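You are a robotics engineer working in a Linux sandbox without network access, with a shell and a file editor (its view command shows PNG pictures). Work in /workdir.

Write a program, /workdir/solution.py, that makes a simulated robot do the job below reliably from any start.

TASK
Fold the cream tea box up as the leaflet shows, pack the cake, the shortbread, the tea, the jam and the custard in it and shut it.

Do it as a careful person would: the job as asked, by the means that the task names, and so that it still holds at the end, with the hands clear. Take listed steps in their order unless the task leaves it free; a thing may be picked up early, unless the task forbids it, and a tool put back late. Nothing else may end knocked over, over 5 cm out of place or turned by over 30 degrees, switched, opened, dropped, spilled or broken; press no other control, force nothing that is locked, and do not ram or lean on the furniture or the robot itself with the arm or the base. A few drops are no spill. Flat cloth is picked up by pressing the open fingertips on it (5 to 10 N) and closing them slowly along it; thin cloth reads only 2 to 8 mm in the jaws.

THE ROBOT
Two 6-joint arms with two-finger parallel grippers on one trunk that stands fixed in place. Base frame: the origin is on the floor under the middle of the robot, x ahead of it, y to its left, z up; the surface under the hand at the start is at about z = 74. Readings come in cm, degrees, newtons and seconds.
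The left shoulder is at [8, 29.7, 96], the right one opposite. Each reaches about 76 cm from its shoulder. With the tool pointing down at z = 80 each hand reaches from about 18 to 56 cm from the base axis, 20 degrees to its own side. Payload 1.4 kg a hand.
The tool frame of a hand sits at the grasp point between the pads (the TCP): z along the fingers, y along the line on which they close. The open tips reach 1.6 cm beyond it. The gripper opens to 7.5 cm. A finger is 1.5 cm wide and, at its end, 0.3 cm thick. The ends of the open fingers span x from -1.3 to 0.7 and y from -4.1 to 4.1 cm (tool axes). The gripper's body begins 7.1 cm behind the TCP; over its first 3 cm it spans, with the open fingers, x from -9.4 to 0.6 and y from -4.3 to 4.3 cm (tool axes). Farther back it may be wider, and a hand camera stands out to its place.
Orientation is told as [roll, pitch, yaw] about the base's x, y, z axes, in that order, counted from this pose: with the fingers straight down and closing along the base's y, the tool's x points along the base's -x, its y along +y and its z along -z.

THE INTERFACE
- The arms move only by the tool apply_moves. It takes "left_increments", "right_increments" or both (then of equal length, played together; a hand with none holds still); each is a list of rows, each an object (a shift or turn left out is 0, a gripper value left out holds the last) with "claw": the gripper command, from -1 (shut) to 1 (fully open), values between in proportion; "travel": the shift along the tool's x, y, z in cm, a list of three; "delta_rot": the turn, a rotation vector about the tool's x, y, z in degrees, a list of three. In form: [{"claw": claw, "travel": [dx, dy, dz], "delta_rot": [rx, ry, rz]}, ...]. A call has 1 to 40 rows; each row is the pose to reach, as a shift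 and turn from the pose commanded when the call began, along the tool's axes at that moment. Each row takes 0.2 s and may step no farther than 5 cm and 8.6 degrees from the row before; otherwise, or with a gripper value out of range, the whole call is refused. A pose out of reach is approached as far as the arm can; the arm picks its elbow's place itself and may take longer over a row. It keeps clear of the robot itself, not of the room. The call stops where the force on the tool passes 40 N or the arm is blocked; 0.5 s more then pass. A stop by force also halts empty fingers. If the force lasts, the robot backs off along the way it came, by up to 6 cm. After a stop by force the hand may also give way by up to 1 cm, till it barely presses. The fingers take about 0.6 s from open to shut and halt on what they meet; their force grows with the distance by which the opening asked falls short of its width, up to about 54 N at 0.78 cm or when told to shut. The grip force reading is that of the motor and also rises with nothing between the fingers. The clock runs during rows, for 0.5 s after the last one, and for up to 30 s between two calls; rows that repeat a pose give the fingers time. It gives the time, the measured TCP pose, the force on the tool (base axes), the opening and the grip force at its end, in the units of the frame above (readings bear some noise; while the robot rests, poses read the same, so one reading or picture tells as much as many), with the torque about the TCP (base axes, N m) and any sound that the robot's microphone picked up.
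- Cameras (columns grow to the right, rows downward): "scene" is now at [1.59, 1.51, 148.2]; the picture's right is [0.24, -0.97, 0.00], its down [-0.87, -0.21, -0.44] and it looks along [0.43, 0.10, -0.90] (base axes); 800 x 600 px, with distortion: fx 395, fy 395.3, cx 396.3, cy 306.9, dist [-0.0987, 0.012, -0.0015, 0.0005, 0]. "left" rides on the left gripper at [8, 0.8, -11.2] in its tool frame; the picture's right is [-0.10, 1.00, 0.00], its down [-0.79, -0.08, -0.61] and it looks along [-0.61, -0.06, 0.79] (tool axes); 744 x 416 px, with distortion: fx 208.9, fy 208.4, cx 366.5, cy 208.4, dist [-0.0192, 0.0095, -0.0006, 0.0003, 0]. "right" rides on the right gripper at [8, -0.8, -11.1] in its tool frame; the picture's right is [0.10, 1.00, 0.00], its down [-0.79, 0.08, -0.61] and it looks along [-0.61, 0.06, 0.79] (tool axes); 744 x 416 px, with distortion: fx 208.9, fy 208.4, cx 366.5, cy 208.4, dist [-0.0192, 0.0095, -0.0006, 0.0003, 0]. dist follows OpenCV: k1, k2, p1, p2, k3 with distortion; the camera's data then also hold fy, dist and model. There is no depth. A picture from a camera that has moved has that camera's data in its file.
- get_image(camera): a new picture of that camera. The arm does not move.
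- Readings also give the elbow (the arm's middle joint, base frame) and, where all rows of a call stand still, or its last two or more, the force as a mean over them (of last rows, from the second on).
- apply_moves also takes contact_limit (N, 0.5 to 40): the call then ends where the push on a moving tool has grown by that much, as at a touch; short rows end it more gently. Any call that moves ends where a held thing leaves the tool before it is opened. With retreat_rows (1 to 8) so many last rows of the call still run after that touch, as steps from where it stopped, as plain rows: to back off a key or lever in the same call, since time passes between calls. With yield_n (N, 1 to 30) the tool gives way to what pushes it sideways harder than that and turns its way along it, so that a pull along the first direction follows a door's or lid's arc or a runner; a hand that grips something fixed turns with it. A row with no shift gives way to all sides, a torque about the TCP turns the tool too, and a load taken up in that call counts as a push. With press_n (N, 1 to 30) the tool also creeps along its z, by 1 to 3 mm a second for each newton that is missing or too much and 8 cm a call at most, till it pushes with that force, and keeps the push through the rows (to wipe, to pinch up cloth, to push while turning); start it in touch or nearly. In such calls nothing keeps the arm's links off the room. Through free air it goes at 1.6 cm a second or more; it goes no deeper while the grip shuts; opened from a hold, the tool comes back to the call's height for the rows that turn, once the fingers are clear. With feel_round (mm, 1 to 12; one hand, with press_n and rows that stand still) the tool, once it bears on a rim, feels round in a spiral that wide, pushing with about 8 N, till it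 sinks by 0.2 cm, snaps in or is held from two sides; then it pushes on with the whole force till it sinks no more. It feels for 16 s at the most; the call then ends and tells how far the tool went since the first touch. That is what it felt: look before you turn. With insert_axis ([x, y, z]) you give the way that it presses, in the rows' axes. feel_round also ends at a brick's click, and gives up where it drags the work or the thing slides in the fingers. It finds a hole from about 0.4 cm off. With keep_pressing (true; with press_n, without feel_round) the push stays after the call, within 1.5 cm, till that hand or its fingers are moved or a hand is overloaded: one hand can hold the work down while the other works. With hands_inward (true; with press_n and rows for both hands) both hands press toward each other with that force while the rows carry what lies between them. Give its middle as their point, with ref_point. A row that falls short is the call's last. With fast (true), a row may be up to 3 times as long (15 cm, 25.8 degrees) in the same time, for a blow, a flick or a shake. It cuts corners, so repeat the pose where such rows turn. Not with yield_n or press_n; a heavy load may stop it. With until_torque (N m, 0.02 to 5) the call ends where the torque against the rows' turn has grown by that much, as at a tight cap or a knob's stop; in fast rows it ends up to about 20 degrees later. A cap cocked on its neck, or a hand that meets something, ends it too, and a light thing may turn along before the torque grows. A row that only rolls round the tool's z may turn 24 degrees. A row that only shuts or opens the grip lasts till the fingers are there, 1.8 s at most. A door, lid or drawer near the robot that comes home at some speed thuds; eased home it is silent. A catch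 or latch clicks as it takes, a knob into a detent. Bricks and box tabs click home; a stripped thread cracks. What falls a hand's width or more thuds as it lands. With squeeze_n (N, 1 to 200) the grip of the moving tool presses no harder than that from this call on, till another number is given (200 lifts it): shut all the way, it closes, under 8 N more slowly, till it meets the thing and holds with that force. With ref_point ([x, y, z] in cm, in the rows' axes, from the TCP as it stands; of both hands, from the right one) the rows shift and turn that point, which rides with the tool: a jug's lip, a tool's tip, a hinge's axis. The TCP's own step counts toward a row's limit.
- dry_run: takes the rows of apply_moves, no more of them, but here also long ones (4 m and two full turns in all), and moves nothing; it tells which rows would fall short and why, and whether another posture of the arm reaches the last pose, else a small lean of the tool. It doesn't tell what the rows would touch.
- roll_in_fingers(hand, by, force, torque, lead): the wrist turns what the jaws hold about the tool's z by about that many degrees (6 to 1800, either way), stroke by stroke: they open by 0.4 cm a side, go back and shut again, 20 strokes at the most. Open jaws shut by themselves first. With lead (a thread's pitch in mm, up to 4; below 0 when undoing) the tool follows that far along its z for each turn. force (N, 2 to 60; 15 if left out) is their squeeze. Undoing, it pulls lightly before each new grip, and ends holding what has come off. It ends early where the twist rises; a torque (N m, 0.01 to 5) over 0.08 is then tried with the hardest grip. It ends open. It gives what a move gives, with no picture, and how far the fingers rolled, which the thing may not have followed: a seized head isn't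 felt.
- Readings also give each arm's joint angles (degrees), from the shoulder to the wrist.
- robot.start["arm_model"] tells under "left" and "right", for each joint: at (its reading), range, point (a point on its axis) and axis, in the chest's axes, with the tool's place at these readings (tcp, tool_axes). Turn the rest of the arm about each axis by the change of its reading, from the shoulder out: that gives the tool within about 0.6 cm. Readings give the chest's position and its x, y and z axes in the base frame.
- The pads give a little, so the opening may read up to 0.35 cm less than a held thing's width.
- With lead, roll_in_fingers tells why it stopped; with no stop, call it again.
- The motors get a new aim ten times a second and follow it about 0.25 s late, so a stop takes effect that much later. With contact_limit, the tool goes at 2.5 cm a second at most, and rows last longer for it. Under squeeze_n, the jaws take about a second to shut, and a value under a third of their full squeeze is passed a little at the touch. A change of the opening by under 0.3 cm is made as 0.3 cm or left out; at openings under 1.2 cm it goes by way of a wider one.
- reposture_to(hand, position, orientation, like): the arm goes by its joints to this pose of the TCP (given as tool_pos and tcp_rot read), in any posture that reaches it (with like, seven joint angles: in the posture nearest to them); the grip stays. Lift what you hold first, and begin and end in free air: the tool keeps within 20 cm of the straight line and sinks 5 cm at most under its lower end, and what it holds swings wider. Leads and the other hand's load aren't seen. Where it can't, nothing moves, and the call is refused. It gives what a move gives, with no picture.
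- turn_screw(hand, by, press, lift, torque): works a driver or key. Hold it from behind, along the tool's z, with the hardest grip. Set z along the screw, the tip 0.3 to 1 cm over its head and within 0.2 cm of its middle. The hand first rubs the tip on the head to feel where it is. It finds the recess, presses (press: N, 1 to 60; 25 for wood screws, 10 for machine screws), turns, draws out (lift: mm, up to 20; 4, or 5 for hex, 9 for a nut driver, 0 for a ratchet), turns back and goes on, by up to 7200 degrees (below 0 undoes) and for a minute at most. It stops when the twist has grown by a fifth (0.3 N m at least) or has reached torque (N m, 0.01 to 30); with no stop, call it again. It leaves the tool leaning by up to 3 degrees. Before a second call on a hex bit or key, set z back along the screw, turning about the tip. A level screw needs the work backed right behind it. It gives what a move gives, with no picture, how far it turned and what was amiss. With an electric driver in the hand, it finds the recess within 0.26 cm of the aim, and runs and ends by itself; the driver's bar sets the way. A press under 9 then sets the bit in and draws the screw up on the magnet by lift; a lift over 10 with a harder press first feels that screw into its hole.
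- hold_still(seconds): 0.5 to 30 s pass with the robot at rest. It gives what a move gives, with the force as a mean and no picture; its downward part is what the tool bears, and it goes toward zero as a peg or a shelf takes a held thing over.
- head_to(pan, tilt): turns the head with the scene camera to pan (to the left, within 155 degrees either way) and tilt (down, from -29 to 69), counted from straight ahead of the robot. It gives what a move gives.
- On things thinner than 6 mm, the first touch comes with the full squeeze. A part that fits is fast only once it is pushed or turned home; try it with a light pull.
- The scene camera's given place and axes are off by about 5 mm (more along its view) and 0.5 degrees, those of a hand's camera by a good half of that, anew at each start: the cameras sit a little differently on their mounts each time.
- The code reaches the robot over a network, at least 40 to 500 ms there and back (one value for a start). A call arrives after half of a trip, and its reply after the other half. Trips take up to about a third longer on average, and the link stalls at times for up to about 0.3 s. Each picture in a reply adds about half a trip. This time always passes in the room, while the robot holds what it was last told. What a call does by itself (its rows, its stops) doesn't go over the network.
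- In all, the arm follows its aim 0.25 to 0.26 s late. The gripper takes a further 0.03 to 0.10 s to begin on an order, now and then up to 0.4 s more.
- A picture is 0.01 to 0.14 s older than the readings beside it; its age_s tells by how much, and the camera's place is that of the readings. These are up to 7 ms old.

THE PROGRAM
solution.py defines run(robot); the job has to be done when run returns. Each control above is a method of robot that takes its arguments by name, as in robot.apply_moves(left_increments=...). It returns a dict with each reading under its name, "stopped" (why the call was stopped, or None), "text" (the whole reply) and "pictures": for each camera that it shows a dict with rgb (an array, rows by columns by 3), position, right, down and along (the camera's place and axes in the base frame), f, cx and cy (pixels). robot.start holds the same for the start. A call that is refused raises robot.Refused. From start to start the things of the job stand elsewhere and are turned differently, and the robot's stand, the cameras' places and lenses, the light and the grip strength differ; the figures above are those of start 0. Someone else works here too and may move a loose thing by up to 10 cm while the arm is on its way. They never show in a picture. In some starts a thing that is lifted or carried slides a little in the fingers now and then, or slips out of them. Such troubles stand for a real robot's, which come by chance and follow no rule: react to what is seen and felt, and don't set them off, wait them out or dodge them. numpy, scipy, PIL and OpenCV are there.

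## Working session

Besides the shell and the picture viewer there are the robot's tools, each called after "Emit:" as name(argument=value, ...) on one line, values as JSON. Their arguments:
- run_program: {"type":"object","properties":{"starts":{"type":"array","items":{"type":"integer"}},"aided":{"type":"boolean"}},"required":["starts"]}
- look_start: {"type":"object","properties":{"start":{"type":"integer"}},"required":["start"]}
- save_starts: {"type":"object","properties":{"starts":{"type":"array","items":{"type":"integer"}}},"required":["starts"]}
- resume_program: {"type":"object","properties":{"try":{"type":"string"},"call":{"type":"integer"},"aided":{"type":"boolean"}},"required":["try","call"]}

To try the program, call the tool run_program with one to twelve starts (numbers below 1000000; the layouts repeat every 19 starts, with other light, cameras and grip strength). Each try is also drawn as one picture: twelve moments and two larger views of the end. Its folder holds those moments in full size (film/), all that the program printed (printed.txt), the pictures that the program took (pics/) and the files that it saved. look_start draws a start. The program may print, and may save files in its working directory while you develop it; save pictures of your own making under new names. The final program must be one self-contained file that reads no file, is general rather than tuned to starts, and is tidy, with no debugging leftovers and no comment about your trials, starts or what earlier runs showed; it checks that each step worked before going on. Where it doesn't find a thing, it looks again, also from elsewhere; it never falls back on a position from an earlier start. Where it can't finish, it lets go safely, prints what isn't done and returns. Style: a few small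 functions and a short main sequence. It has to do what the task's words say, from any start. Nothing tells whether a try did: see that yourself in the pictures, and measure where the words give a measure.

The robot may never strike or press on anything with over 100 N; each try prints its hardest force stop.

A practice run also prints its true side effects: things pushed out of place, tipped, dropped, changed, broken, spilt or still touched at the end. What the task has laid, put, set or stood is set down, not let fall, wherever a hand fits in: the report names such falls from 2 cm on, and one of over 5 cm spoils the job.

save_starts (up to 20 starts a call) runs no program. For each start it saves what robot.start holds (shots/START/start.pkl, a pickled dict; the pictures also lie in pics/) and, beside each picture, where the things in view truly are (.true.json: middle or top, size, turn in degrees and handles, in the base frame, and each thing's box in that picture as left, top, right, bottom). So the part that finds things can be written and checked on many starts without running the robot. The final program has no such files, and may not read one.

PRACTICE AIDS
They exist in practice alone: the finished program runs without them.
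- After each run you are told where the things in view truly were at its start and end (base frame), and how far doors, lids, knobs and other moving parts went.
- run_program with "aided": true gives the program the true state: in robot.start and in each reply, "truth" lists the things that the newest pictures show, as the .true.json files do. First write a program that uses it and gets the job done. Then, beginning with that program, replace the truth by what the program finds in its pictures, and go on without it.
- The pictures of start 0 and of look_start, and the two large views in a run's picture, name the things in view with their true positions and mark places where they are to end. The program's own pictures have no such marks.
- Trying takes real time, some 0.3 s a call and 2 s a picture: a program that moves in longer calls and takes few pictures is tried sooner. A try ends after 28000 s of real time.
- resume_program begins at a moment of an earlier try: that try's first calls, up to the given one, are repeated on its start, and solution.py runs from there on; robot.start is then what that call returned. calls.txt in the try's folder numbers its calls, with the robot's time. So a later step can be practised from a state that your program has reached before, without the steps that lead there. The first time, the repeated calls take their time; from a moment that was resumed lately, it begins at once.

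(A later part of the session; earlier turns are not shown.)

```bash
cd /workdir && cat src/a_geo.py src/c_move.py src/g_main.py
```

```text
"""Folds the cream tea box, packs it and shuts it.

Lengths are in cm. The box's own frame has its origin on the table under the middle of the
floor panel, with X toward the box's left side, Y toward its front wall and Z up.
"""
import functools
import itertools
import re
from typing import NamedTuple

import cv2
import numpy as np
from scipy.spatial.transform import Rotation

TABLE = 74.0
CARD = 0.3
X_AXIS, Y_AXIS, Z_AXIS = np.eye(3)
DOWN = -Z_AXIS
OPEN = 7.5
TIP = np.array([0, 0, 1.6])


class GiveUp(Exception):
    """The job can't be finished."""


class Stopped(Exception):
    """A move was stopped or could not be followed."""


class Lost(Stopped):
    """A treat got away from the fingers."""


# ---------------------------------------------------------------- geometry

def unit(v):
    v = np.asarray(v, float)
    return v / np.linalg.norm(v, axis=-1, keepdims=True)


def turn(rotvec):
    """The rotation matrix of a rotation vector in radians."""
    angle = np.sqrt(rotvec[0] ** 2 + rotvec[1] ** 2 + rotvec[2] ** 2)
    if angle < 1e-9:
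        return np.eye(3)
    x, y, z = np.asarray(rotvec) / angle
    k = np.array([[0, -z, y], [z, 0, -x], [-y, x, 0]])
    return np.eye(3) + np.sin(angle) * k + (1 - np.cos(angle)) * k @ k


def spin(axis, degrees):
    return turn(np.asarray(axis, float) * np.radians(degrees))


def rotvec_of(matrix):
    return Rotation.from_matrix(matrix).as_rotvec()


def frame(z, x):
    """Tool axes with the fingers along z and the camera's side as near to x as can be."""
    z = unit(z)
    x = unit(x - z * np.dot(x, z))
    return np.c_[x, np.cross(z, x), z]


def tool_axes(roll_pitch_yaw):
    return Rotation.from_euler('xyz', roll_pitch_yaw, degrees=True).as_matrix() @ np.diag([-1., 1, -1])


class Chain:
    """One arm's kinematics."""
    JOINTS = [0, 1, 3, 4, 5, 6]

    def __init__(self, start, side):
        model, chest = start['arm_model'][side], np.round(start['chest position'], 1)
        self.home = np.radians(model['at'])[self.JOINTS]
        self.low, self.high = np.radians(model['range'])[self.JOINTS].T
        self.points = np.array(model['point'])[self.JOINTS] + chest
        self.axes = unit(np.array(model['axis'])[self.JOINTS])
        self.tcp = np.array(model['tcp']) + chest
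        self.tool = Rotation.from_matrix(np.array(model['tool_axes']).T).as_matrix()

    def forward(self, q):
        """The TCP, the tool's axes, and a point on and the axis of each joint."""
        rot, shift, points, axes = np.eye(3), np.zeros(3), [], []
        for point, axis, angle in zip(self.points, self.axes, q - self.home):
            points.append(rot @ point + shift)
            axes.append(rot @ axis)
            rot = rot @ turn(axis * angle)
            shift = points[-1] - rot @ point
        return rot @ self.tcp + shift, rot @ self.tool, np.array(points), np.array(axes)

    def guess(self, pos, rot):
        """Joint angles from which to seek a pose."""
        out = pos - rot @ [4.4, 0, 18] - self.points[0]
        q = np.r_[np.arctan2(out[1], out[0]) * self.axes[0, 2], np.radians([30, 70, 80, 90, 0])]
        _, tool, _, axes = self.forward(q)
        q[5] = np.arctan2(np.cross(tool[:, 0], rot[:, 0]) @ axes[5], tool[:, 0] @ rot[:, 0])
        return q

    def inverse(self, pos, rot, q, error):
        """The joint angles near q for a pose of the TCP, and by how much they miss it."""
        for _ in range(40):
            tcp, tool, points, axes = self.forward(q)
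            miss = np.r_[pos - tcp, 20 * rotvec_of(rot @ tool.T)]
            if np.abs(miss).max() < 0.005:
                break
            jac = np.c_[np.cross(axes, tcp - points), 20 * axes].T
            step = np.linalg.solve(jac.T @ jac + 0.05 * np.eye(6), jac.T @ miss)
            q = np.clip(q + step * min(1, 0.4 / np.abs(step).max()), self.low + error, self.high + error)
        return q, np.abs(miss).max()


def block(xs, ys, zs):
    return np.array([(x, y, z) for x in xs for y in ys for z in zs], float)


def hand_shape(opening):
    """The corners of the hand's convex parts, in tool axes."""
    parts = []
    for sign in (1, -1):
        blade = np.vstack([block((-0.6, 0.6), (0, 0.3), [1.6]), block((-3.4, 0.6), (0, 1.4), [-1.6]),
                           block((-5.6, 0.6), (0, 2.6), [-3.8]), block((-5.6, 0.6), (0, 3.0), [-5.5])])
        root = np.vstack([block((-9.4, 0.6), (0, 3.6), (-7.1, -5.4)), block([-5.6], (0, 2.6), [-3.8])])
        parts += [(part + [0, opening / 2, 0]) * [1, sign, 1] for part in (blade, root)]
    return parts + [block((-9.4, 0.6), (-4.3, 4.3), (-10.1, -7.1)), block((-7.6, -1.4), (-3, 3), (-20, -10.1)),
                    block((-1.4, 10), (-2.2, 2.2), (-14.2, -10.6))]


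# ---------------------------------------------------------------- the blank

def both_halves(half):
    return half + [(-x, y) for x, y in half[::-1]]


def blank_panels():
    """For each panel: its parent, a point on its crease, the way out from there, its outline."""
    panels = {
        'floor': (None, (0, 0), (0, 0), both_halves([(9.65, -8.15), (9.65, 8.15)])),
        'front': ('floor', (0, 8.15), (0, 1), both_halves([(9.65, 8.15), (9.7, 13.46)])),
        'top': ('front', (0, 13.46), (0, 1), both_halves([(9.4, 13.46), (9.4, 14.13)])),
        'inner': ('top', (0, 14.13), (0, 1), both_halves(
            [(9.35, 14.13), (9.1, 19.1), (6.9, 19.1), (6.8, 19.4), (3.6, 19.4), (3.5, 19.1)])),
        'back': ('floor', (0, -8.15), (0, -1), both_halves([(9.6, -8.15), (9.6, -13.46)])),
        'lid': ('back', (0, -13.46), (0, -1), both_halves([(9.2, -13.46), (9.2, -28.76)])),
        'flap': ('lid', (0, -28.76), (0, -1), both_halves([(8.75, -28.76), (7.55, -33.25)]))}
    side = [(9.65, -7.82), (14.97, -7.82), (14.97, 7.82), (9.65, 7.82)]
    ear = [(9.95, 7.82), (14.8, 7.82), (14.8, 11.9), (13.75, 13.65), (9.95, 13.65)]
    wing = [(9.2, -14.1), (10.2, -14.4), (11.2, -15.2), (12.4, -16.7), (13.7, -19.1), (13.7, -26.4), (9.2, -28.1)]
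    for s, name in ((1, 'left'), (-1, 'right')):
        panels[name + ' side'] = ('floor', (s * 9.65, 0), (s, 0), np.array(side) * [s, 1])
        panels[name + ' front ear'] = (name + ' side', (0, 7.82), (0, 1), np.array(ear) * [s, 1])
        panels[name + ' back ear'] = (name + ' side', (0, -7.82), (0, -1), np.array(ear) * [s, -1])
        panels[name + ' wing'] = ('lid', (s * 9.2, 0), (s, 0), np.array(wing) * [s, 1])
    return panels


class Blank:
    """The card as hinged panels, with the edges and lines that a camera can see on it."""
    PANELS = blank_panels()
    NAMES = list(PANELS)
    SCALE, CORNER = 20, np.array([-18, -36])

    def __init__(self):
        self.labels = np.full((58 * self.SCALE, 36 * self.SCALE), -1, np.int16)
        self.moved_by = np.eye(len(self.NAMES), dtype=bool)
        edges = []
        lines = [(0, (s * 3.7, 7.45), (s * 7.0, 7.45)) for s in (1, -1)]
        for i, (parent, point, out, outline) in enumerate(self.PANELS.values()):
            outline = np.array(outline, float)
            cv2.fillPoly(self.labels, [np.int32((outline - self.CORNER) * self.SCALE)], i)
            edges += [(i, a, b) for a, b in zip(outline, np.roll(outline, -1, 0))]
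            if parent:
                self.moved_by[i] |= self.moved_by[self.NAMES.index(parent)]
                if self.NAMES[i] not in ('top', 'inner'):
                    lines.append((i, *outline[np.abs((outline - point) @ out) < 0.01]))
        samples = [(i, is_line, *point, *unit(np.subtract(b, a)))
                   for is_line, group in enumerate((edges, lines)) for i, a, b in group
                   for point in self.along(np.array(a), np.array(b))]
        samples = np.array(samples)
        self.panel, self.is_line = samples[:, 0].astype(int), samples[:, 1] > 0
        self.point, self.tangent = (np.c_[samples[:, k:k + 2], np.zeros(len(samples))] for k in (2, 4))
        aside = np.cross(self.tangent, Z_AXIS)
        left, right = (self.label_at((self.point + k * aside)[:, :2]) < 0 for k in (0.12, -0.12))
        self.cut_face = aside * (left * 1.0 - right)[:, None]

    @staticmethod
    def along(a, b):
        count = int(np.linalg.norm(b - a) / 0.7)
        return [a + (b - a) * (k + 0.5) / count for k in range(count)]

    def place(self, pose, angles):
        """Each panel's rotation and shift from the flat drawing, and its crease's point and axis."""
        rots, shifts = [turn(Z_AXIS * pose[2])], [np.array([pose[0], pose[1], TABLE + CARD / 2])]
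        pivots, axes = [shifts[0]], [Z_AXIS]
        for (parent, point, out, _), angle in zip(list(self.PANELS.values())[1:], angles):
            k, point, axis = self.NAMES.index(parent), np.array([*point, 0]), np.array([out[1], -out[0], 0])
            pivots.append(rots[k] @ point + shifts[k])
            axes.append(rots[k] @ axis)
            rots.append(rots[k] @ turn(axis * angle))
            shifts.append(pivots[-1] - rots[-1] @ point)
        return np.array(rots), np.array(shifts), np.array(pivots), np.array(axes)

    def label_at(self, flat):
        cells = np.clip((flat - self.CORNER) * self.SCALE, 0, np.array(self.labels.shape[::-1]) - 1).astype(int)
        return self.labels[cells[..., 1], cells[..., 0]]

    def cast(self, rots, shifts, eye, rays):
        """The first panel on each ray (-1 for none), and how far away it is."""
        starts = np.einsum('pji,pj->pi', rots, eye - shifts)[:, None]
        rays = rays @ rots
        far = -starts[..., 2] / np.where(np.abs(rays[..., 2]) < 1e-6, 1e-6, rays[..., 2])
        labels = self.label_at(starts[..., :2] + rays[..., :2] * far[..., None])
        far[(labels != np.arange(len(rots))[:, None]) | (far < 0)] = np.inf
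        return np.where(np.isfinite(far.min(0)), far.argmin(0), -1), far.min(0)


BLANK = Blank()


# ---------------------------------------------------------------- motion

class Way(NamedTuple):
    """A waypoint: the tool's point `on` is to be at `point`, and to push with `force` there."""
    point: np.ndarray
    axes: np.ndarray
    opening: float = 0
    on: np.ndarray = TIP
    force: np.ndarray = np.zeros(3)

    def tcp(self):
        return self.point - self.axes @ self.on

    def shifted(self, shift):
        return self._replace(point=self.point + shift)

    def pressing(self, newtons):
        return self._replace(force=-newtons * Z_AXIS)


class Hand:
    """Turns waypoints into rows, allowing for the joints' errors, friction and softness."""
    STIFFNESS = np.array([8000, 8000, 8000, 1800, 1600, 1600])
    FRICTION = np.radians([0.28, 1.05, 0.75, 0.7, 0.65, 0.62])

    def __init__(self, belief, side):
        self.belief, self.side, self.chain = belief, side, belief.chains[side]
        self.opening, self.sag, self.trim = OPEN, np.zeros(6), np.zeros(6)
        self.restart()

    def restart(self):
        """Plans on from the measured pose."""
        self.lose_track()
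        self.aim = self.command = self.belief.joints[self.side]
        self.drag, self.torque = np.zeros(6), np.zeros(6)
        self.commit()

    def commit(self):
        """Notes that all that was planned has been played."""
        self.played = self.aim, self.command, self.drag, self.torque, self.opening

    def out_of_reach(self, way):
        """Drops what was planned and not played, and returns the exception that says why."""
        self.aim, self.command, self.drag, self.torque, self.opening = self.played
        return Stopped(f'the {self.side} hand cannot reach {way.point.round()}')

    def lose_track(self):
        """The robot counts the next rows from about the measured pose."""
        self.sent, self.lost = (self.reading('tool_pos'), tool_axes(self.reading('tcp_rot')), self.opening), True

    def bridge(self, row):
        """Rows from the pose last sent to another row."""
        (pos, rot, _), (end, axes, opening) = self.sent, row
        swing = rotvec_of(rot.T @ axes)
        count = int(max(np.linalg.norm(end - pos) / 2, np.linalg.norm(swing) / 0.1)) + 1
        return [(pos + k * (end - pos), rot @ turn(swing * k), opening) for k in np.arange(1, count + 1) / count]

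    def reading(self, name):
        return np.array(self.belief.readings[f'{self.side}_{name}'])

    def where(self, on=TIP):
        tcp, tool = self.belief.arm(self.side)[:2]
        return tcp + tool @ on

    def outward(self, point):
        return unit((point - self.chain.points[0]) * [1, 1, 0])

    def distance(self, places):
        """How far places are from the shoulder, seen from above."""
        return np.linalg.norm(places[..., :2] - self.chain.points[0, :2], axis=-1)

    def aimed(self, on=TIP):
        """The waypoint at which the hand is meant to be now."""
        tcp, tool = self.chain.forward(self.aim + self.belief.joint_error(self.side))[:2]
        return Way(tcp + tool @ on, tool, self.opening, on)

    def solve(self, way, near=None):
        """The joint readings for a waypoint, or None where it is out of reach."""
        error = self.belief.joint_error(self.side)
        seed = self.chain.guess(way.tcp(), way.axes) if near is None else near + error
        q, miss = self.chain.inverse(way.tcp(), way.axes, seed, error)
        return q - error if miss < 0.3 else None

    def reaches(self, way):
        """Whether a waypoint is in reach with some to spare. Less will do where the fingers can lean no farther."""
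        out = self.outward(way.point)
        return self.solve(way.shifted(out * np.interp(way.axes[:, 2] @ out, (0.77, 0.8), (1.5, 0.6)))) is not None

    def leaned(self, way):
        """A waypoint with the fingers leaning away from the shoulder by as much as the arm's reach demands."""
        for lean in np.arange(0, 56, 2):
            leaning = way._replace(axes=spin(np.cross(DOWN, self.outward(way.point)), lean) @ way.axes)
            if self.reaches(leaning):
                return leaning
        raise self.out_of_reach(way)

    def step(self, q, torque, opening, pace):
        """Rows that take the arm to the joint readings q, loaded with a torque."""
        self.drag = np.clip(self.drag + (q - self.aim) / 0.003, -1, 1)
        command = q + self.sag + self.trim + self.drag * self.FRICTION + torque / self.STIFFNESS
        command = np.clip(command, self.chain.low, self.chain.high)
        for count in itertools.count(1):
            shares = np.linspace(0, 1, count + 1)
            poses = [self.chain.forward(self.command + k * (command - self.command))[:2] for k in shares]
            if all(np.linalg.norm(b[0] - a[0]) < pace and np.trace(a[1].T @ b[1]) > 1 + 2 * np.cos(0.14)
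                   for a, b in zip(poses, poses[1:])):
                break
        rows = [(*pose, self.opening + k * (opening - self.opening)) for pose, k in zip(poses[1:], shares[1:])]
        self.aim, self.command, self.torque, self.opening = q, command, torque, opening
        return rows

    def rows(self, ways, pace=2.5):
        """Rows along straight lines through waypoints, each of about `pace` cm at the most."""
        rows = []
        for way in map(self.leaned, ways):
            now, torque = self.aimed(), self.torque
            start, swing = now.tcp() + now.axes @ way.on, rotvec_of(now.axes.T @ way.axes)
            count = int(max(np.linalg.norm(way.point - start) / pace, np.linalg.norm(swing) / 0.1,
                            abs(way.opening - now.opening) / 1.5)) + 1
            for k in np.arange(1, count + 1) / count:
                between = way._replace(point=start + k * (way.point - start), axes=now.axes @ turn(swing * k))
                q = self.solve(between, self.aim)
                if q is None:
                    raise self.out_of_reach(way)
                joints, axes = self.chain.forward(q + self.belief.joint_error(self.side))[2:]
                load = (np.cross(between.point - joints, way.force) * axes).sum(1)
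                rows += self.step(q, torque + k * (load - torque), now.opening + k * (way.opening - now.opening), 4.5)
        return rows

    def raised(self, way, height):
        """A waypoint lifted to a height over the table, and drawn in as far as the reach demands."""
        high = way.pressing(0).shifted(Z_AXIS * max(0, TABLE + height - way.point[2]))
        for pull in range(20):
            if self.solve(high.shifted((1.5 - pull) * self.outward(way.point))) is not None:
                return high.shifted(-pull * self.outward(way.point))
        raise self.out_of_reach(way)

    def travel(self, way, height):
        """Rows that rise to a height, swing across and come down to a waypoint."""
        self.trim, way = np.zeros(6), self.leaned(way)
        rows = self.rows([self.raised(self.aimed(way.on), height)], 3.5)
        return rows + self.step(self.solve(self.raised(way, height)), np.zeros(6), way.opening, 4.5) + self.rows([way])

    def correct(self):
        """Lets the next rows take out what the hand is off its aim."""
        joints = self.belief.joints[self.side]
        error = self.aim - joints
        self.trim = np.clip(self.trim + error * np.where(error * self.drag > 0, 0.9, 0.4), -0.03, 0.03)
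        self.aim = joints

    def increments(self, rows):
        pos, rot, _ = self.sent
        return [{'claw': float(np.clip(2 * opening / OPEN - 1, -1, 1)), 'travel': (rot.T @ (p - pos)).tolist(),
                 'delta_rot': np.degrees(rotvec_of(rot.T @ r)).tolist()} for p, r, opening in rows]


class Rig:
    """The robot with both hands and all that is known of the scene."""

    def __init__(self, robot):
        self.robot, self.belief = robot, Belief(robot.start)
        self.left, self.right = self.hands = Hand(self.belief, 'left'), Hand(self.belief, 'right')
        self.clicks, self.treats, self.table = 0, {}, None

    def listen(self, reply):
        self.clicks += sum(heard.count('click') for heard in re.findall('heard: .*', reply['text']))
        return reply

    def note(self, reply):
        self.belief.note(reply)
        return self.listen(reply)

    def play(self, plans, **options):
        """Plays each hand's rows together, and goes on where the robot stops because something left a pinch."""
        while any(plans.values()):
            length = min(40, max(map(len, plans.values())))
            part = {hand: (rows + (rows or [hand.sent])[-1:] * length)[:length] for hand, rows in plans.items()}
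            reply = self.note(self.robot.apply_moves(
                **{hand.side + '_increments': hand.increments(rows) for hand, rows in part.items()}, **options))
            slip = re.search(r'row (\d+).*left the tool', reply['text'])
            if 'out of reach' in reply['text'] or reply['stopped'] and not slip:
                for hand in self.hands:
                    hand.restart()
                raise Stopped(reply['stopped'] or 'out of reach')
            done = int(slip[1]) if slip else length
            for hand, rows in part.items():
                hand.sent, plans[hand] = rows[done - 1], plans[hand][done:]
            for hand in self.hands if slip else ():
                row = hand.sent
                hand.lose_track()
                plans[hand] = hand.bridge(row) + plans.get(hand, [])
        for hand in plans:
            hand.commit()

    def move(self, hand, ways, pace=2.5, rest=0, **options):
        rows = hand.rows(ways, pace)
        self.play({hand: rows + rows[-1:] * rest}, **options)

    def resync(self, hand):
        """Gives a hand in free air a pose outright, so that its rows count from a pose that is known."""
        position, orientation = hand.reading('tool_pos') + 0.5 * Z_AXIS, hand.reading('tcp_rot')
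        self.note(self.robot.reposture_to(hand=hand.side, position=position.tolist(), orientation=orientation.tolist()))
        hand.restart()
        hand.sent, hand.lost = (position, tool_axes(orientation), hand.opening), False
        hand.command = hand.chain.inverse(*hand.sent[:2], hand.command, 0)[0]
        hand.commit()

    def rise(self, hand, height):
        self.move(hand, [hand.aimed(), hand.raised(hand.aimed(), height)])

    def go(self, hand, way, height=9):
        """Travels through free air, and learns there how far the joints sag."""
        if hand.lost:
            self.rise(hand, height)
            self.resync(hand)
        self.play({hand: hand.travel(way, height)})
        hand.sag += 0.25 * np.clip(hand.aim - self.belief.joints[hand.side], -0.02, 0.02)

    def settle(self, hand, way, within=0.25):
        """Brings the hand to a waypoint nearby, correcting until it is there."""
        for _ in range(4):
            if np.linalg.norm(way.point - hand.where(way.on)) < within:
                break
            hand.correct()
            self.move(hand, [way], 1)

    def reach(self, hand, way, height=9):
        self.go(hand, way, height)
        self.settle(hand, way)

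    def trace(self, hand, ways, each=2, pace=1.5, **options):
        """Follows waypoints closely, correcting after every few."""
        for first in range(0, len(ways), each):
            hand.correct()
            self.move(hand, ways[first:first + each], pace, **options)

    def wait(self, seconds):
        for left in np.arange(seconds, 0.4, -30):
            self.note(self.robot.hold_still(seconds=float(min(left, 30))))

    def picture(self, name):
        return self.belief.view(name, self.listen(self.robot.get_image(camera=name))['pictures'][name])

    def spot(self, x, y, z=0):
        """A point given in the box's frame."""
        origin, axes = self.belief.box()
        return origin + axes @ [x, y, z]


# ---------------------------------------------------------------- the job

def run(robot):
    rig = Rig(robot)
    steps = [get_ready, fold_tray, crease_lid, pack, shut]
    try:
        while steps:
            steps[0](rig)
            steps.pop(0)
        park(rig, *rig.hands)
        print('The box is folded, packed and shut.')
    except (GiveUp, Stopped, robot.Refused) as why:
        let_go(rig)
        print(f'Gave up: {why}. Not done:', ', '.join(step.__name__.replace('_', ' ') for step in steps))
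```

```bash
cd /workdir && cat src/b_see.py
```

```text
# ---------------------------------------------------------------- cameras

class Camera:
    """A picture with its camera's lens and place."""

    def __init__(self, picture):
        self.rgb = picture['rgb']
        self.smooth = cv2.GaussianBlur(self.rgb.astype(np.float32), (0, 0), 0.6) + 4
        self.lens = np.array([[picture['f'], 0, picture['cx']], [0, picture['fy'], picture['cy']], [0, 0, 1]])
        self.dist = np.array(picture['dist'], float)
        self.eye = np.array(picture['position'], float)
        self.rot = Rotation.from_matrix(np.c_[picture['right'], picture['down'], picture['along']]).as_matrix()

    def project(self, points):
        """Pixels of points; those far outside the view get -1000."""
        local = (points - self.eye) @ self.rot
        x, y = (local[..., k] / np.maximum(local[..., 2], 0.01) for k in (0, 1))
        (k1, k2, p1, p2, _), r2 = self.dist, x * x + y * y
        gain = 1 + k1 * r2 + k2 * r2 * r2
        uv = np.stack([x * gain + 2 * p1 * x * y + p2 * (r2 + 2 * x * x),
                       y * gain + 2 * p2 * x * y + p1 * (r2 + 2 * y * y)], -1)
        uv = uv * np.diag(self.lens)[:2] + self.lens[:2, 2]
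        return np.where((r2 < 1.5 * (self.lens[0, 2] ** 2 + self.lens[1, 2] ** 2) / self.lens[0, 0] ** 2)[..., None],
                        uv, -1000)

    def rays(self, uv):
        flat = cv2.undistortPoints(np.asarray(uv, float).reshape(-1, 1, 2), self.lens, self.dist)[:, 0]
        return unit(np.c_[flat, np.ones(len(flat))]) @ self.rot.T

    def sample(self, image, uv, outside=0):
        uv = uv.astype(np.float32)
        return cv2.remap(image, uv[..., 0], uv[..., 1], cv2.INTER_LINEAR, borderValue=(outside,) * 3)

    def outline(self, corners):
        """The convex hull in the picture of the part of a convex body that is in view."""
        middle = corners.mean(0)
        points = np.vstack([corners + (other - corners) * k for other in (middle, corners[::-1]) for k in (0, .25, .5)])
        uv = self.project(points)
        uv = uv[uv[:, 0] > -999]
        return cv2.convexHull(np.int32(uv)) if len(uv) > 2 else None


def window_mean(values, low, high):
    """Along axis 1, for each index, the mean of the values from low to high after it."""
    sums = np.cumsum(values, 1)
    index = np.arange(values.shape[1])
    last = values.shape[1] - 1
    return (sums[:, np.clip(index + high, 0, last)] - sums[:, np.clip(index + low - 1, 0, last)]) / (high - low + 1)


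class Edges:
    """The box's edges as one camera should see them, and where they are found in its picture."""
    OUTLINE, FOLD, LINE, CUT = range(4)
    WORTH = np.array([1, 0.25, 0.4, 1])

    def __init__(self, camera, placed, panels):
        self.camera = camera
        rots, shifts = placed[:2]
        rot = rots[BLANK.panel]
        points = np.einsum('nij,nj->ni', rot, BLANK.point) + shifts[BLANK.panel]
        tangent, normal = np.einsum('nij,nj->ni', rot, BLANK.tangent), rot[:, :, 2]
        sight, distance = unit(points - camera.eye), np.linalg.norm(points - camera.eye, axis=1)
        across = unit(np.cross(sight, tangent))
        aside = across * (3 * distance / camera.lens[0, 0] + 0.1)[:, None]
        (left, left_far), (right, right_far), (_, far) = (
            BLANK.cast(rots, shifts, camera.eye, unit(points + k * aside - camera.eye)) for k in (-1, 1, 0))
        flip = (right == BLANK.panel) & (left != BLANK.panel) | (left < 0)
        across[flip] *= -1
        inside, outside = np.where(flip, right, left), np.where(flip, left, right)
        bend = np.abs((rots[inside, :, 2] * rots[outside, :, 2]).sum(1))
        facing = -(sight * normal).sum(1)
        cut = (np.einsum('nij,nj->ni', rot, BLANK.cut_face) * sight).sum(1) < -0.35
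        self.kind = np.select([BLANK.is_line, outside < 0, cut], [self.LINE, self.OUTLINE, self.CUT], self.FOLD)
        apart = (bend < 0.85) | (np.maximum(left_far, right_far) > distance + 1.5)
        good = np.choose(self.kind, [inside >= 0, apart, (outside >= 0) & (bend > 0.97) & (facing > 0.3), apart])
        good &= (far > distance - 0.5) & (np.minimum(left_far, right_far) > distance - 2.5)
        face = np.choose(self.kind, [np.sign((across * normal).sum(1)), np.sign(facing), np.sign(facing), 0])
        points = points + normal * face[:, None] * CARD / 2
        uv = camera.project(points)
        along = camera.project(points + 0.01 * tangent) - uv
        good &= (camera.sample(camera.free, uv[None])[0] > 0.99) & (np.linalg.norm(along, axis=1) > 0.01)
        good &= panels[BLANK.panel]
        self.kind, self.panel, self.points, self.uv = self.kind[good], BLANK.panel[good], points[good], uv[good]
        self.along = along[good] * 100
        self.normal = unit(self.along[:, ::-1] * [1, -1])
        slopes = np.stack([((camera.project(self.points + 0.01 * axis) - self.uv) * self.normal).sum(1) * 100
                           for axis in np.eye(3)], 1)
        sign = np.sign((slopes * across[good]).sum(1))[:, None]
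        self.normal, self.slopes = self.normal * sign, slopes * sign
        self.scale = np.linalg.norm(np.cross(self.slopes, normal[good]), axis=1)
        self.apart = (self.uv - self.uv[:, None]) @ [1, 1j] / (self.normal @ [1, 1j])[:, None]

    def scores(self, reach):
        """Offsets across each edge in pixels, and how well the picture shows that edge there."""
        offsets = np.arange(-reach - 7, reach + 7.1, 0.5)
        uv = self.uv[:, None] + offsets[None, :, None] * self.normal[:, None]
        colour = sum(self.camera.sample(self.camera.smooth, uv + k * self.along[:, None], 1)
                     for k in (-0.2, 0, 0.2)) / 3
        free = self.camera.sample(self.camera.free, uv)
        light, tint = colour[..., 2], np.log(colour[..., 0] / colour[..., 2])
        before, after = window_mean(light, -4, -1), window_mean(light, 1, 4)
        step = (before - after) / np.maximum(window_mean(light, -8, 8), 5)
        wood = window_mean(tint, 2, 6) - window_mean(tint, -6, -2)
        outline = step * np.clip(wood / 0.2, 0.15, 1) / 0.25
        valleys = []
        for half in (2, 4):
            core = np.maximum(window_mean(light, -half // 2, half // 2), 5)
            sides = np.stack([window_mean(light, -3 * half, -2 * half), window_mean(light, 2 * half, 3 * half)])
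            valleys.append((0.7 * sides.min(0) + 0.3 * sides.max(0)) / core - 1)
        line = np.where(self.scale[:, None] > 9, valleys[1], valleys[0])
        brown = window_mean(tint, -2, 2) - np.maximum(window_mean(tint, -12, -8), window_mean(tint, 8, 12))
        cut = line * np.clip(brown / 0.1, 0, 1) / 0.15
        by_kind = [outline, np.abs(step) / 0.08, line / 0.03, np.maximum(cut, np.abs(step) / 0.2)]
        score = np.choose(self.kind[:, None], by_kind)
        score[window_mean(free, -6, 6) < 0.99] = 0
        return offsets[14:-14], score[:, 14:-14]

    def search(self, reach):
        """For each edge its offset in pixels and the trust in that. Inner edges keep away from the outline."""
        offsets, score = self.scores(int(reach.max()) + 1)
        peak = (score >= np.roll(score, 1, 1)) & (score >= np.roll(score, -1, 1))
        abreast = np.abs(self.apart.imag) < 0.5 * np.linalg.norm(self.along, axis=1)[:, None]
        halfway = 0.5 * self.apart.real * abreast * (self.kind == self.OUTLINE) * (self.kind != self.OUTLINE)[:, None]
        low, high = (np.minimum(reach, np.where(k * halfway > 0.5, k * halfway, 99).min(1)) for k in (-1, 1))
        peak &= (-low[:, None] <= offsets) & (offsets <= high[:, None])
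        merit = peak * np.minimum(score, 3 + 0.05 * score) * np.exp(-(offsets / reach[:, None]) ** 2)
        rows, best = np.arange(len(score)), np.clip(merit.argmax(1), 1, len(offsets) - 2)
        low, mid, high = (score[rows, best + k] for k in (-1, 0, 1))
        found = offsets[best] + 0.25 * np.clip((high - low) / np.maximum(2 * mid - low - high, 1e-6), -1, 1)
        trust = np.clip(mid - 0.6, 0, 1) * peak[rows, best] * self.WORTH[self.kind]
        return found, trust * ((self.WORTH[self.kind] == 1) | (reach < 12))


# ---------------------------------------------------------------- what is known of the scene

ALL_PANELS = np.ones(len(BLANK.NAMES), bool)
WOOD_COLOUR = (-0.1, -0.18, -1, -9), (0.12, 0.25, 1, 9)
MISSING_EDGE = 0.4


class Belief:
    """A Kalman filter over the box's place, its creases, the cameras' mounts and the joints' errors."""
    POSE, ANGLES, HEAD = slice(0, 3), slice(3, 17), slice(17, 23)
    MOUNT = {'left': slice(23, 29), 'right': slice(29, 35)}
    OFFSET = {'left': slice(35, 41), 'right': slice(41, 47)}
    PLAY = {'left': slice(47, 53), 'right': slice(53, 59)}
    PLAY_SPREAD = np.radians([0.15, 0.15, 0.2, 0.4, 0.4, 0.4])

    def __init__(self, start):
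        self.chains = {side: Chain(start, side) for side in ('left', 'right')}
        self.x = np.zeros(59)
        spread = np.r_[20, 20, 1, [0.003] * 14, 0.5, 0.5, 0.8, [0.009] * 3, [0.3, 0.3, 0.5, .005, .005, .005] * 2,
                       np.radians([1.2, 1.2, 1.5, 2.5, 2.5, 2] * 2), self.PLAY_SPREAD, self.PLAY_SPREAD]
        self.cov = np.diag(spread ** 2)
        self.readings, self.joints, self.loose = start, {}, np.ones(14)
        self.note(start)

    def note(self, reply):
        """Takes in new readings. What was known of a joint's play fades as that joint turns."""
        self.readings = reply
        for side in self.chains:
            q = np.radians(reply[side + '_joint angles'])[Chain.JOINTS]
            keep = np.exp(-np.linalg.norm(q - self.joints.get(side, q)) / 0.6)
            part, self.joints[side] = self.PLAY[side], q
            self.x[part] *= keep
            self.cov[part] *= keep
            self.cov[:, part] *= keep
            self.cov[part, part] += np.diag(self.PLAY_SPREAD ** 2 * (1 - keep ** 2))

    def loosen(self, index, spread):
        index = np.arange(len(self.x))[index]
        self.cov[index, index] += np.square(spread)

    def relocate(self, pose):
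        self.x[self.POSE], self.cov[self.POSE], self.cov[:, self.POSE] = pose, 0, 0
        self.loosen(self.POSE, [1.2, 1.2, 0.04])

    def joint_error(self, side):
        return self.x[self.OFFSET[side]] + self.x[self.PLAY[side]]

    def arm(self, side):
        return self.chains[side].forward(self.joints[side] + self.joint_error(side))

    def placed(self):
        return BLANK.place(self.x[self.POSE], self.x[self.ANGLES])

    def box(self):
        """The box frame's origin and axes."""
        return np.array([self.x[0], self.x[1], TABLE]), turn(Z_AXIS * self.x[2])

    def angle(self, name):
        return np.degrees(self.x[2 + BLANK.NAMES.index(name)])

    def expect(self, name, degrees, spread):
        k = 2 + BLANK.NAMES.index(name)
        self.x[k], self.cov[k], self.cov[:, k] = np.radians(degrees), 0, 0
        self.cov[k, k] = np.radians(spread) ** 2

    def lock(self, names):
        """Takes in that some creases are held at a right angle for good."""
        for name in names:
            self.expect(name, 90, 0.3)
            self.loose[BLANK.NAMES.index(name) - 1] = 0

    def view(self, name, picture):
        """The camera of a picture, put where it is believed to be, with a mask of what the arms leave free."""
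        camera = Camera(picture)
        camera.name, camera.told = name, (camera.eye, camera.rot)
        if name != 'scene':
            tcp, tool = np.array(self.readings[name + '_tool_pos']), tool_axes(self.readings[name + '_tcp_rot'])
            camera.told = tool.T @ (camera.eye - tcp), tool.T @ camera.rot
        self.seat(camera)
        covered = np.zeros(camera.rgb.shape[:2], np.uint8)
        for side in self.chains:
            tcp, tool, joints, _ = self.arm(side)
            parts = [part @ tool.T + tcp for part in hand_shape(self.readings[side + '_opening'])]
            if side == name:
                parts.pop()
            else:
                ball = 4.6 * unit(block(*[(-1, 1)] * 3))
                ball = np.vstack([ball, 4.6 * np.eye(3), -4.6 * np.eye(3)]) * 1.2
                parts += [np.vstack([joints[a] + ball, joints[b] + ball]) for a, b in ((1, 2), (2, 3), (3, 4), (4, 5))]
            for hull in map(camera.outline, parts):
                if hull is not None:
                    cv2.fillConvexPoly(covered, hull, 1)
        camera.free = 1 - cv2.dilate(covered, np.ones((5, 5), np.uint8)).astype(np.float32)
        return camera

    def seat(self, camera):
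        eye, rot = camera.told
        mount = self.x[self.HEAD if camera.name == 'scene' else self.MOUNT[camera.name]]
        camera.eye, camera.rot = eye + rot @ mount[:3], rot @ turn(mount[3:])
        if camera.name != 'scene':
            tcp, tool = self.arm(camera.name)[:2]
            camera.eye, camera.rot = tcp + tool @ camera.eye, tool @ camera.rot

    def camera_jacobian(self, camera, points, slopes):
        """How fixed points' places in the picture (along the slopes) change with the state."""
        jac = np.zeros((len(points), len(self.x)))
        mount = self.HEAD if camera.name == 'scene' else self.MOUNT[camera.name]
        jac[:, mount] = -np.c_[slopes @ camera.rot, np.cross(points - camera.eye, slopes) @ camera.rot]
        if camera.name != 'scene':
            _, _, joints, axes = self.arm(camera.name)
            about = -(np.cross(points[:, None] - joints, slopes[:, None]) * axes).sum(2)
            jac[:, self.OFFSET[camera.name]] = jac[:, self.PLAY[camera.name]] = about
        return jac

    def edge_jacobian(self, edges, placed):
        jac = self.camera_jacobian(edges.camera, edges.points, edges.slopes)
        about = (np.cross(edges.points[:, None] - placed[2], edges.slopes[:, None]) * placed[3]).sum(2)
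        jac[:, :2], jac[:, 2:17] = edges.slopes[:, :2], about * BLANK.moved_by[edges.panel]
        return jac

    def fit(self, cameras, panels=ALL_PANELS):
        """Fits the state to pictures of some panels. Returns the share of their outline that was found."""
        prior, information, cov = self.x.copy(), np.linalg.inv(self.cov), self.cov
        for shrink in (1, 0.8, 0.5, 0.3, 0.15, 0.07, 0):
            placed, rows = self.placed(), []
            for camera in cameras:
                self.seat(camera)
                edges = Edges(camera, placed, panels)
                if len(edges.kind):
                    jac = self.edge_jacobian(edges, placed)
                    reach = 3 + shrink * np.minimum(2.5 * np.sqrt(((jac @ self.cov) * jac).sum(1)), 40)
                    rows.append((jac, reach, *edges.search(reach), edges.kind))
            if not rows:
                return 0
            jac, reach, found, trust, kind = (np.concatenate(part) for part in zip(*rows))
            step = np.zeros(len(prior))
            for width in (2, 1, 0.5, 0.3, 0.2, 0.2):
                weight = trust / (1 + ((found - jac @ step) / (width * reach + 0.3)) ** 2) ** 2 / 1.2 ** 2
                cov = np.linalg.inv(information + jac.T @ (jac * weight[:, None]))
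                step = cov @ (jac.T @ (weight * found) - information @ (self.x - prior))
            self.x += step
        self.cov = (cov + cov.T) / 2
        for camera in cameras:
            self.seat(camera)
        hit = (trust > 0.3) & (np.abs(found - jac @ step) < 1.5)
        return hit[kind == Edges.OUTLINE].mean() if (kind == Edges.OUTLINE).any() else 0

    def agreement(self, camera, wood):
        """How far a picture bears out the box's edges, less the card that is expected on rays which meet bare wood."""
        placed = self.placed()
        edges, covered = Edges(camera, placed, ALL_PANELS), BLANK.cast(*placed[:2], camera.eye, wood)[0] >= 0
        if not len(edges.kind):
            return 0
        scale = np.linalg.norm(edges.slopes, axis=1)
        reach, apart = 1.5 + 0.3 * scale, edges.apart
        crowd = ((np.abs(apart.real) < reach[:, None]) * np.maximum(1 - np.abs(apart.imag) / scale[:, None], 0)).sum(1)
        found, trust = edges.search(reach)
        merit = trust * np.exp(-(found / reach) ** 2) - MISSING_EDGE * Edges.WORTH[edges.kind]
        return (merit / crowd).sum() - covered.sum()

    def bare_wood(self, camera):
        """Rays, about 1 cm apart, on which a picture shows the table round the box."""
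        points = self.box()[0] + block(np.arange(-22., 28), np.arange(-40., 26), [0])
        uv, rays = camera.project(points)[None], unit(points - camera.eye)
        tint = np.log(camera.smooth[..., 0] / camera.smooth[..., 2])
        tint, free = (camera.sample(cv2.erode(image, np.ones((5, 5))), uv)[0] for image in (tint, camera.free))
        card = (free > 0.99) & (BLANK.cast(*self.placed()[:2], camera.eye, rays)[0] >= 0)
        return rays[(free > 0.99) & (tint > (np.percentile(tint[card], 35) + 0.45 if card.any() else np.inf))]

    def scan(self, cameras, names, guesses):
        """Fits the state to pictures, given only that some creases' angles are near one of many guesses."""
        if not names:
            return self.fit(cameras)
        creases = [BLANK.NAMES.index(name) for name in names]
        moved, cov = BLANK.moved_by[:, creases].any(1), self.cov.copy()
        self.fit(cameras, ~moved)
        self.cov, merits, views = cov, [], [(camera, self.bare_wood(camera)) for camera in cameras]
        for guess in guesses:
            self.x[np.add(creases, 2)] = np.radians(guess)
            merits.append(sum(self.agreement(*view) for view in views))
        for name, degrees in zip(names, np.atleast_1d(guesses[np.argmax(merits)])):
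            self.expect(name, degrees, 3)
        return self.fit(cameras)

    def bears_out(self, cameras, names, guesses):
        """Fits the state to pictures, seeking the box anew in the first if it fits badly. False if that fails."""
        before = self.x.copy(), self.cov.copy()
        fits = [(0.35, *before)]
        for anew in (False, True):
            self.x, self.cov = (part.copy() for part in before)
            if anew:
                self.seat(cameras[0])
                self.relocate(find_blank(cameras[0], self.x[self.ANGLES])[0])
            fits.append((self.scan(cameras, names, guesses) - 0.05 * anew, self.x, self.cov))
            if fits[-1][0] > 0.75:
                break
        share, self.x, self.cov = max(fits, key=lambda fit: fit[0])
        return share > 0.35

    def measure(self, jac, miss, noise, doubt=np.inf):
        """Takes in a measurement that is `miss` off its forecast, unless that is over `doubt` times its spread."""
        trust = np.linalg.inv(jac @ self.cov @ jac.T + noise ** 2 * np.eye(len(miss)))
        if miss @ trust @ miss < doubt ** 2:
            gain = self.cov @ jac.T @ trust
            self.x += gain @ miss
            self.cov = self.cov - gain @ jac @ self.cov

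    def fit_fingertips(self, cameras):
        """Fits a hand camera's mount to where it sees its own open fingertips: what is dark in all its pictures."""
        camera, lightest = cameras[-1], np.max([camera.smooth[..., 1] for camera in cameras], 0)
        tcp, tool = self.arm(camera.name)[:2]
        for sign in (1, -1):
            self.seat(camera)
            point = tcp + tool @ (FINGERTIP_MARK * [1, sign, 1])
            uv = camera.project(point)
            seen = fingertip_pixel(lightest, uv)
            if seen is None:
                continue
            slopes = np.stack([camera.project(point + 0.01 * axis) - uv for axis in np.eye(3)], 1) * 100
            jac = self.camera_jacobian(camera, np.array([point, point]), slopes)
            jac[:, self.OFFSET[camera.name]] = jac[:, self.PLAY[camera.name]] = 0
            self.measure(jac, seen - uv, 0.5, 4)

    def fit_touch(self, side, height):
        """Takes in that the shut fingertips are at a height. Returns how far off that they were believed to be."""
        tcp, tool, joints, axes = self.arm(side)
        tip, jac = tcp + tool @ TIP, np.zeros((1, len(self.x)))
        jac[0, self.OFFSET[side]] = jac[0, self.PLAY[side]] = np.cross(axes, tip - joints)[:, 2]
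        self.measure(jac, np.array([height - tip[2]]), 0.12)
        return abs(height - tip[2])


FINGERTIP_MARK = np.array([0.45, 3.93, 1.35])


def fingertip_pixel(image, near):
    """The middle of the last 20 square pixels of a dark fingertip, if it stands against an even, light ground."""
    u, v = np.round(near).astype(int)
    patch = image[v - 18:v + 19, u - 20:u + 21]
    dark, ground = np.percentile(patch, 3), np.median(patch[:20])
    if np.percentile(patch[:6], 5) < max(2 * dark, 0.8 * ground):
        return None
    cover = np.clip(((ground - patch) / (ground - dark) - 0.3) / 0.4, 0, 1)
    blobs = cv2.connectedComponents((cover > 0).astype(np.uint8))[1]
    cover *= blobs == blobs[-1, patch[-1].argmin()]
    area = cover.sum(1)
    cover *= np.clip((20 - np.cumsum(area) + area) / np.maximum(area, 1e-6), 0, 1)[:, None]
    rows, columns = np.mgrid[v - 18:v + 19, u - 20:u + 21]
    return np.array([(cover * columns).sum(), (cover * rows).sum()]) / cover.sum()


def table_grid(cell, height):
    """Points over the table: rows run along the base's x from 0, columns along its y from -70."""
    x, y = np.mgrid[0:90:cell, -70:70:cell]
    return np.stack([x, y, np.full(x.shape, TABLE + height)], -1)


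def table_map(camera, image, cell, height=CARD):
    """A picture redrawn from above."""
    return camera.sample(image, camera.project(table_grid(cell, height)))


def find_blank(camera, angles):
    """The place and turn of the blank, folded to some angles, and how well it matches there (up to 1)."""
    cell = 0.5
    colour, free = table_map(camera, camera.smooth, cell) + 1, table_map(camera, camera.free, cell)
    tint, light = np.log(colour[..., 0] / colour[..., 2]), np.log(colour[..., 2])
    brown = np.percentile(tint[free > 0.5], 88)
    dark = np.median(light[(tint > brown - 0.15) & (free > 0.5)])
    wood, card = tint > brown - 0.3, (tint < brown - 0.4) & (light > dark + 0.6)
    evidence = np.pad((card * 1.0 - wood) * free, 72).astype(np.float32)
    offsets, best = np.arange(-72, 73) * cell, (0, None)
    rays = unit(block(offsets + 37, offsets - 10, [TABLE + CARD]) - camera.eye)
    for degrees in range(-180, 180, 4):
        placed = BLANK.place((37, -10, np.radians(degrees)), angles)
        shape = (BLANK.cast(*placed[:2], camera.eye, rays)[0] >= 0).astype(np.uint8).reshape(145, 145)
        rim, core = (op(shape, np.ones((7, 7), np.uint8)) for op in (cv2.dilate, cv2.erode))
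        pattern = (2.0 * shape - rim - 0.8 * core).astype(np.float32)
        match = cv2.matchTemplate(evidence, pattern, cv2.TM_CCORR) / np.abs(pattern).sum()
        row, column = np.unravel_index(match.argmax(), match.shape)
        if match.max() > best[0]:
            best = match.max(), np.array([row * cell, column * cell - 70, np.radians(degrees)])
    return best[::-1]


# ---------------------------------------------------------------- the treats

class Treat(NamedTuple):
    """A treat's size, the squeeze it bears, its place in the box, and the bounds of its colour `against_wood`."""
    name: str
    size: tuple
    squeeze: float
    berth: tuple
    low: tuple
    high: tuple
    lid_only: bool = False

    def is_round(self):
        return self.size[0] == self.size[1]

    def rim(self):
        """Points round the footprint and their outward normals, as complex numbers."""
        if self.is_round():
            normals = np.exp(2j * np.pi * np.arange(28) / 28)
            return normals * self.size[0] / 2, normals
        normals, shares = np.repeat([1, 1j, -1, -1j], 7), np.tile(np.linspace(-0.8, 0.8, 7), 4)
        square = normals * (1 + 1j * shares) / 2
        return square.real * self.size[0] + 1j * square.imag * self.size[1], normals


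TREATS = [Treat('cake', (7.0, 4.0, 2.4), 2, (3.7, -3.3), (-1, -0.22, -2, 0.05), (2, 2, 0.6, 9)),
          Treat('shortbread', (6.6, 3.6, 2.0), 6, (-4.0, -3.3), (-0.45, 0.2, -0.7, -9), (0.03, 4, 3, 9)),
          Treat('tea', (4.2, 5.0, 1.8), 6, (-5.4, 2.5), (-4, -0.6, -1.5, -9), (-0.58, 2, 3, 9)),
          Treat('jam', (3.8, 3.8, 2.0), 6, (-0.65, 2.7), (-0.06, -4, -3, -9), (3, -0.33, 1, 9)),
          Treat('custard', (4.6, 4.6, 2.4), 6, (4.35, 2.5), (-0.55, -0.8, 0.4, -9), (-0.1, -0.15, 3, 9), True)]


def against_wood(camera):
    """Each pixel's log(red / green), log(green / blue), log(green) and ruddiness, less those of the table's wood."""
    red, green, blue = np.moveaxis(np.log(camera.smooth), -1, 0)
    ruddy = red - green - 0.25 * (green - blue) + 0.07 * green
    colour, tint = np.stack([red - green, green - blue, green, ruddy], -1), red - blue
    table, free = (table_map(camera, image, 1)[25:75, 30:105] for image in (tint, camera.free))
    brown = np.percentile(table[free > 0.99] if free.max() > 0.99 else tint, 88)
    return colour - np.median(colour[(np.abs(tint - brown) < 0.15) & (camera.free > 0.5)], 0)


def likeness(camera, low, high):
    """For each pixel, from 0 to 1, whether its colour lies within bounds."""
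    colour = against_wood(camera)
    return np.clip(np.minimum(colour - low, high - colour).min(-1) / 0.06 + 0.5, 0, 1).astype(np.float32)


def outline_match(camera, image, treat, poses, width):
    """For each pose, how much more of a treat's colour lies just inside its outline than just outside."""
    points, normals = (part * np.exp(1j * poses[:, 2:]) for part in treat.rim())
    points = points + poses[:, :1] + 1j * poses[:, 1:2]
    far_side = ((points - complex(*camera.eye[:2])) / normals).real > 0
    height = TABLE + treat.size[2] * (far_side | treat.lid_only)
    inside, outside = (camera.project(np.stack([p.real, p.imag, height], -1))
                       for p in (points - width * normals, points + width * normals))
    seen = camera.sample(camera.free, inside) * camera.sample(camera.free, outside)
    return ((camera.sample(image, inside) - camera.sample(image, outside)) * seen).mean(1)


def fit_treat(camera, image, treat, pose):
    """How well a treat matches near a place and turn (up to 1), and the best place and turn there."""
    steps = np.linspace(-1, 1, 11)
    for reach, swing in ((2.4, 0.7), (0.6, 0.2), (0.2, 0.06)):
        poses = pose + block(steps * reach, steps * reach, [0] if treat.is_round() else steps * swing)
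        pose = poses[sum(outline_match(camera, image, treat, poses, width) for width in (0.15, 0.5, 0.8)).argmax()]
    return max(outline_match(camera, image, treat, pose[None], width)[0] for width in (0.4, 0.7, 1.1)), pose


def likely_places(camera, image, treat):
    """The middles of the patches of a treat's colour that are most nearly of its size."""
    cell, radii = 0.5, np.abs(treat.rim()[0])
    plan, places = table_map(camera, image * camera.free, cell, treat.size[2]), table_grid(cell, 0)[..., :2]
    distance = np.hypot(*np.mgrid[-12:13, -12:13]) * cell
    disc, ring = distance < radii.min(), np.abs(distance - radii.max() - 1) < 0.6
    blobs = cv2.filter2D(plan, -1, disc / disc.sum() - ring / ring.sum()) - (np.abs(places[..., 0] - 47) > 33)
    for _ in range(4):
        place = places[np.unravel_index(blobs.argmax(), blobs.shape)]
        blobs[np.linalg.norm(places - place, axis=-1) < 4] = -9
        yield place


def find_treat(camera, treat, near=None):
    """A treat's place and turn, anywhere or near a place, or None if the picture doesn't show it clearly."""
    lettering = int(np.clip(0.3 * camera.lens[0, 0] / (camera.eye[2] - TABLE), 1, 3)) * 2 + 1
    image = cv2.morphologyEx(likeness(camera, treat.low, treat.high), cv2.MORPH_CLOSE, np.ones((lettering,) * 2))
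    fits = [fit_treat(camera, image, treat, np.r_[place[:2], yaw])
            for place in (likely_places(camera, image, treat) if near is None else [near])
            for yaw in (0, np.pi / 2)[treat.is_round():]]
    match, pose = max(fits, key=lambda fit: fit[0])
    return pose if match > (0.88 if treat.lid_only and near is None else 0.55) else None
```

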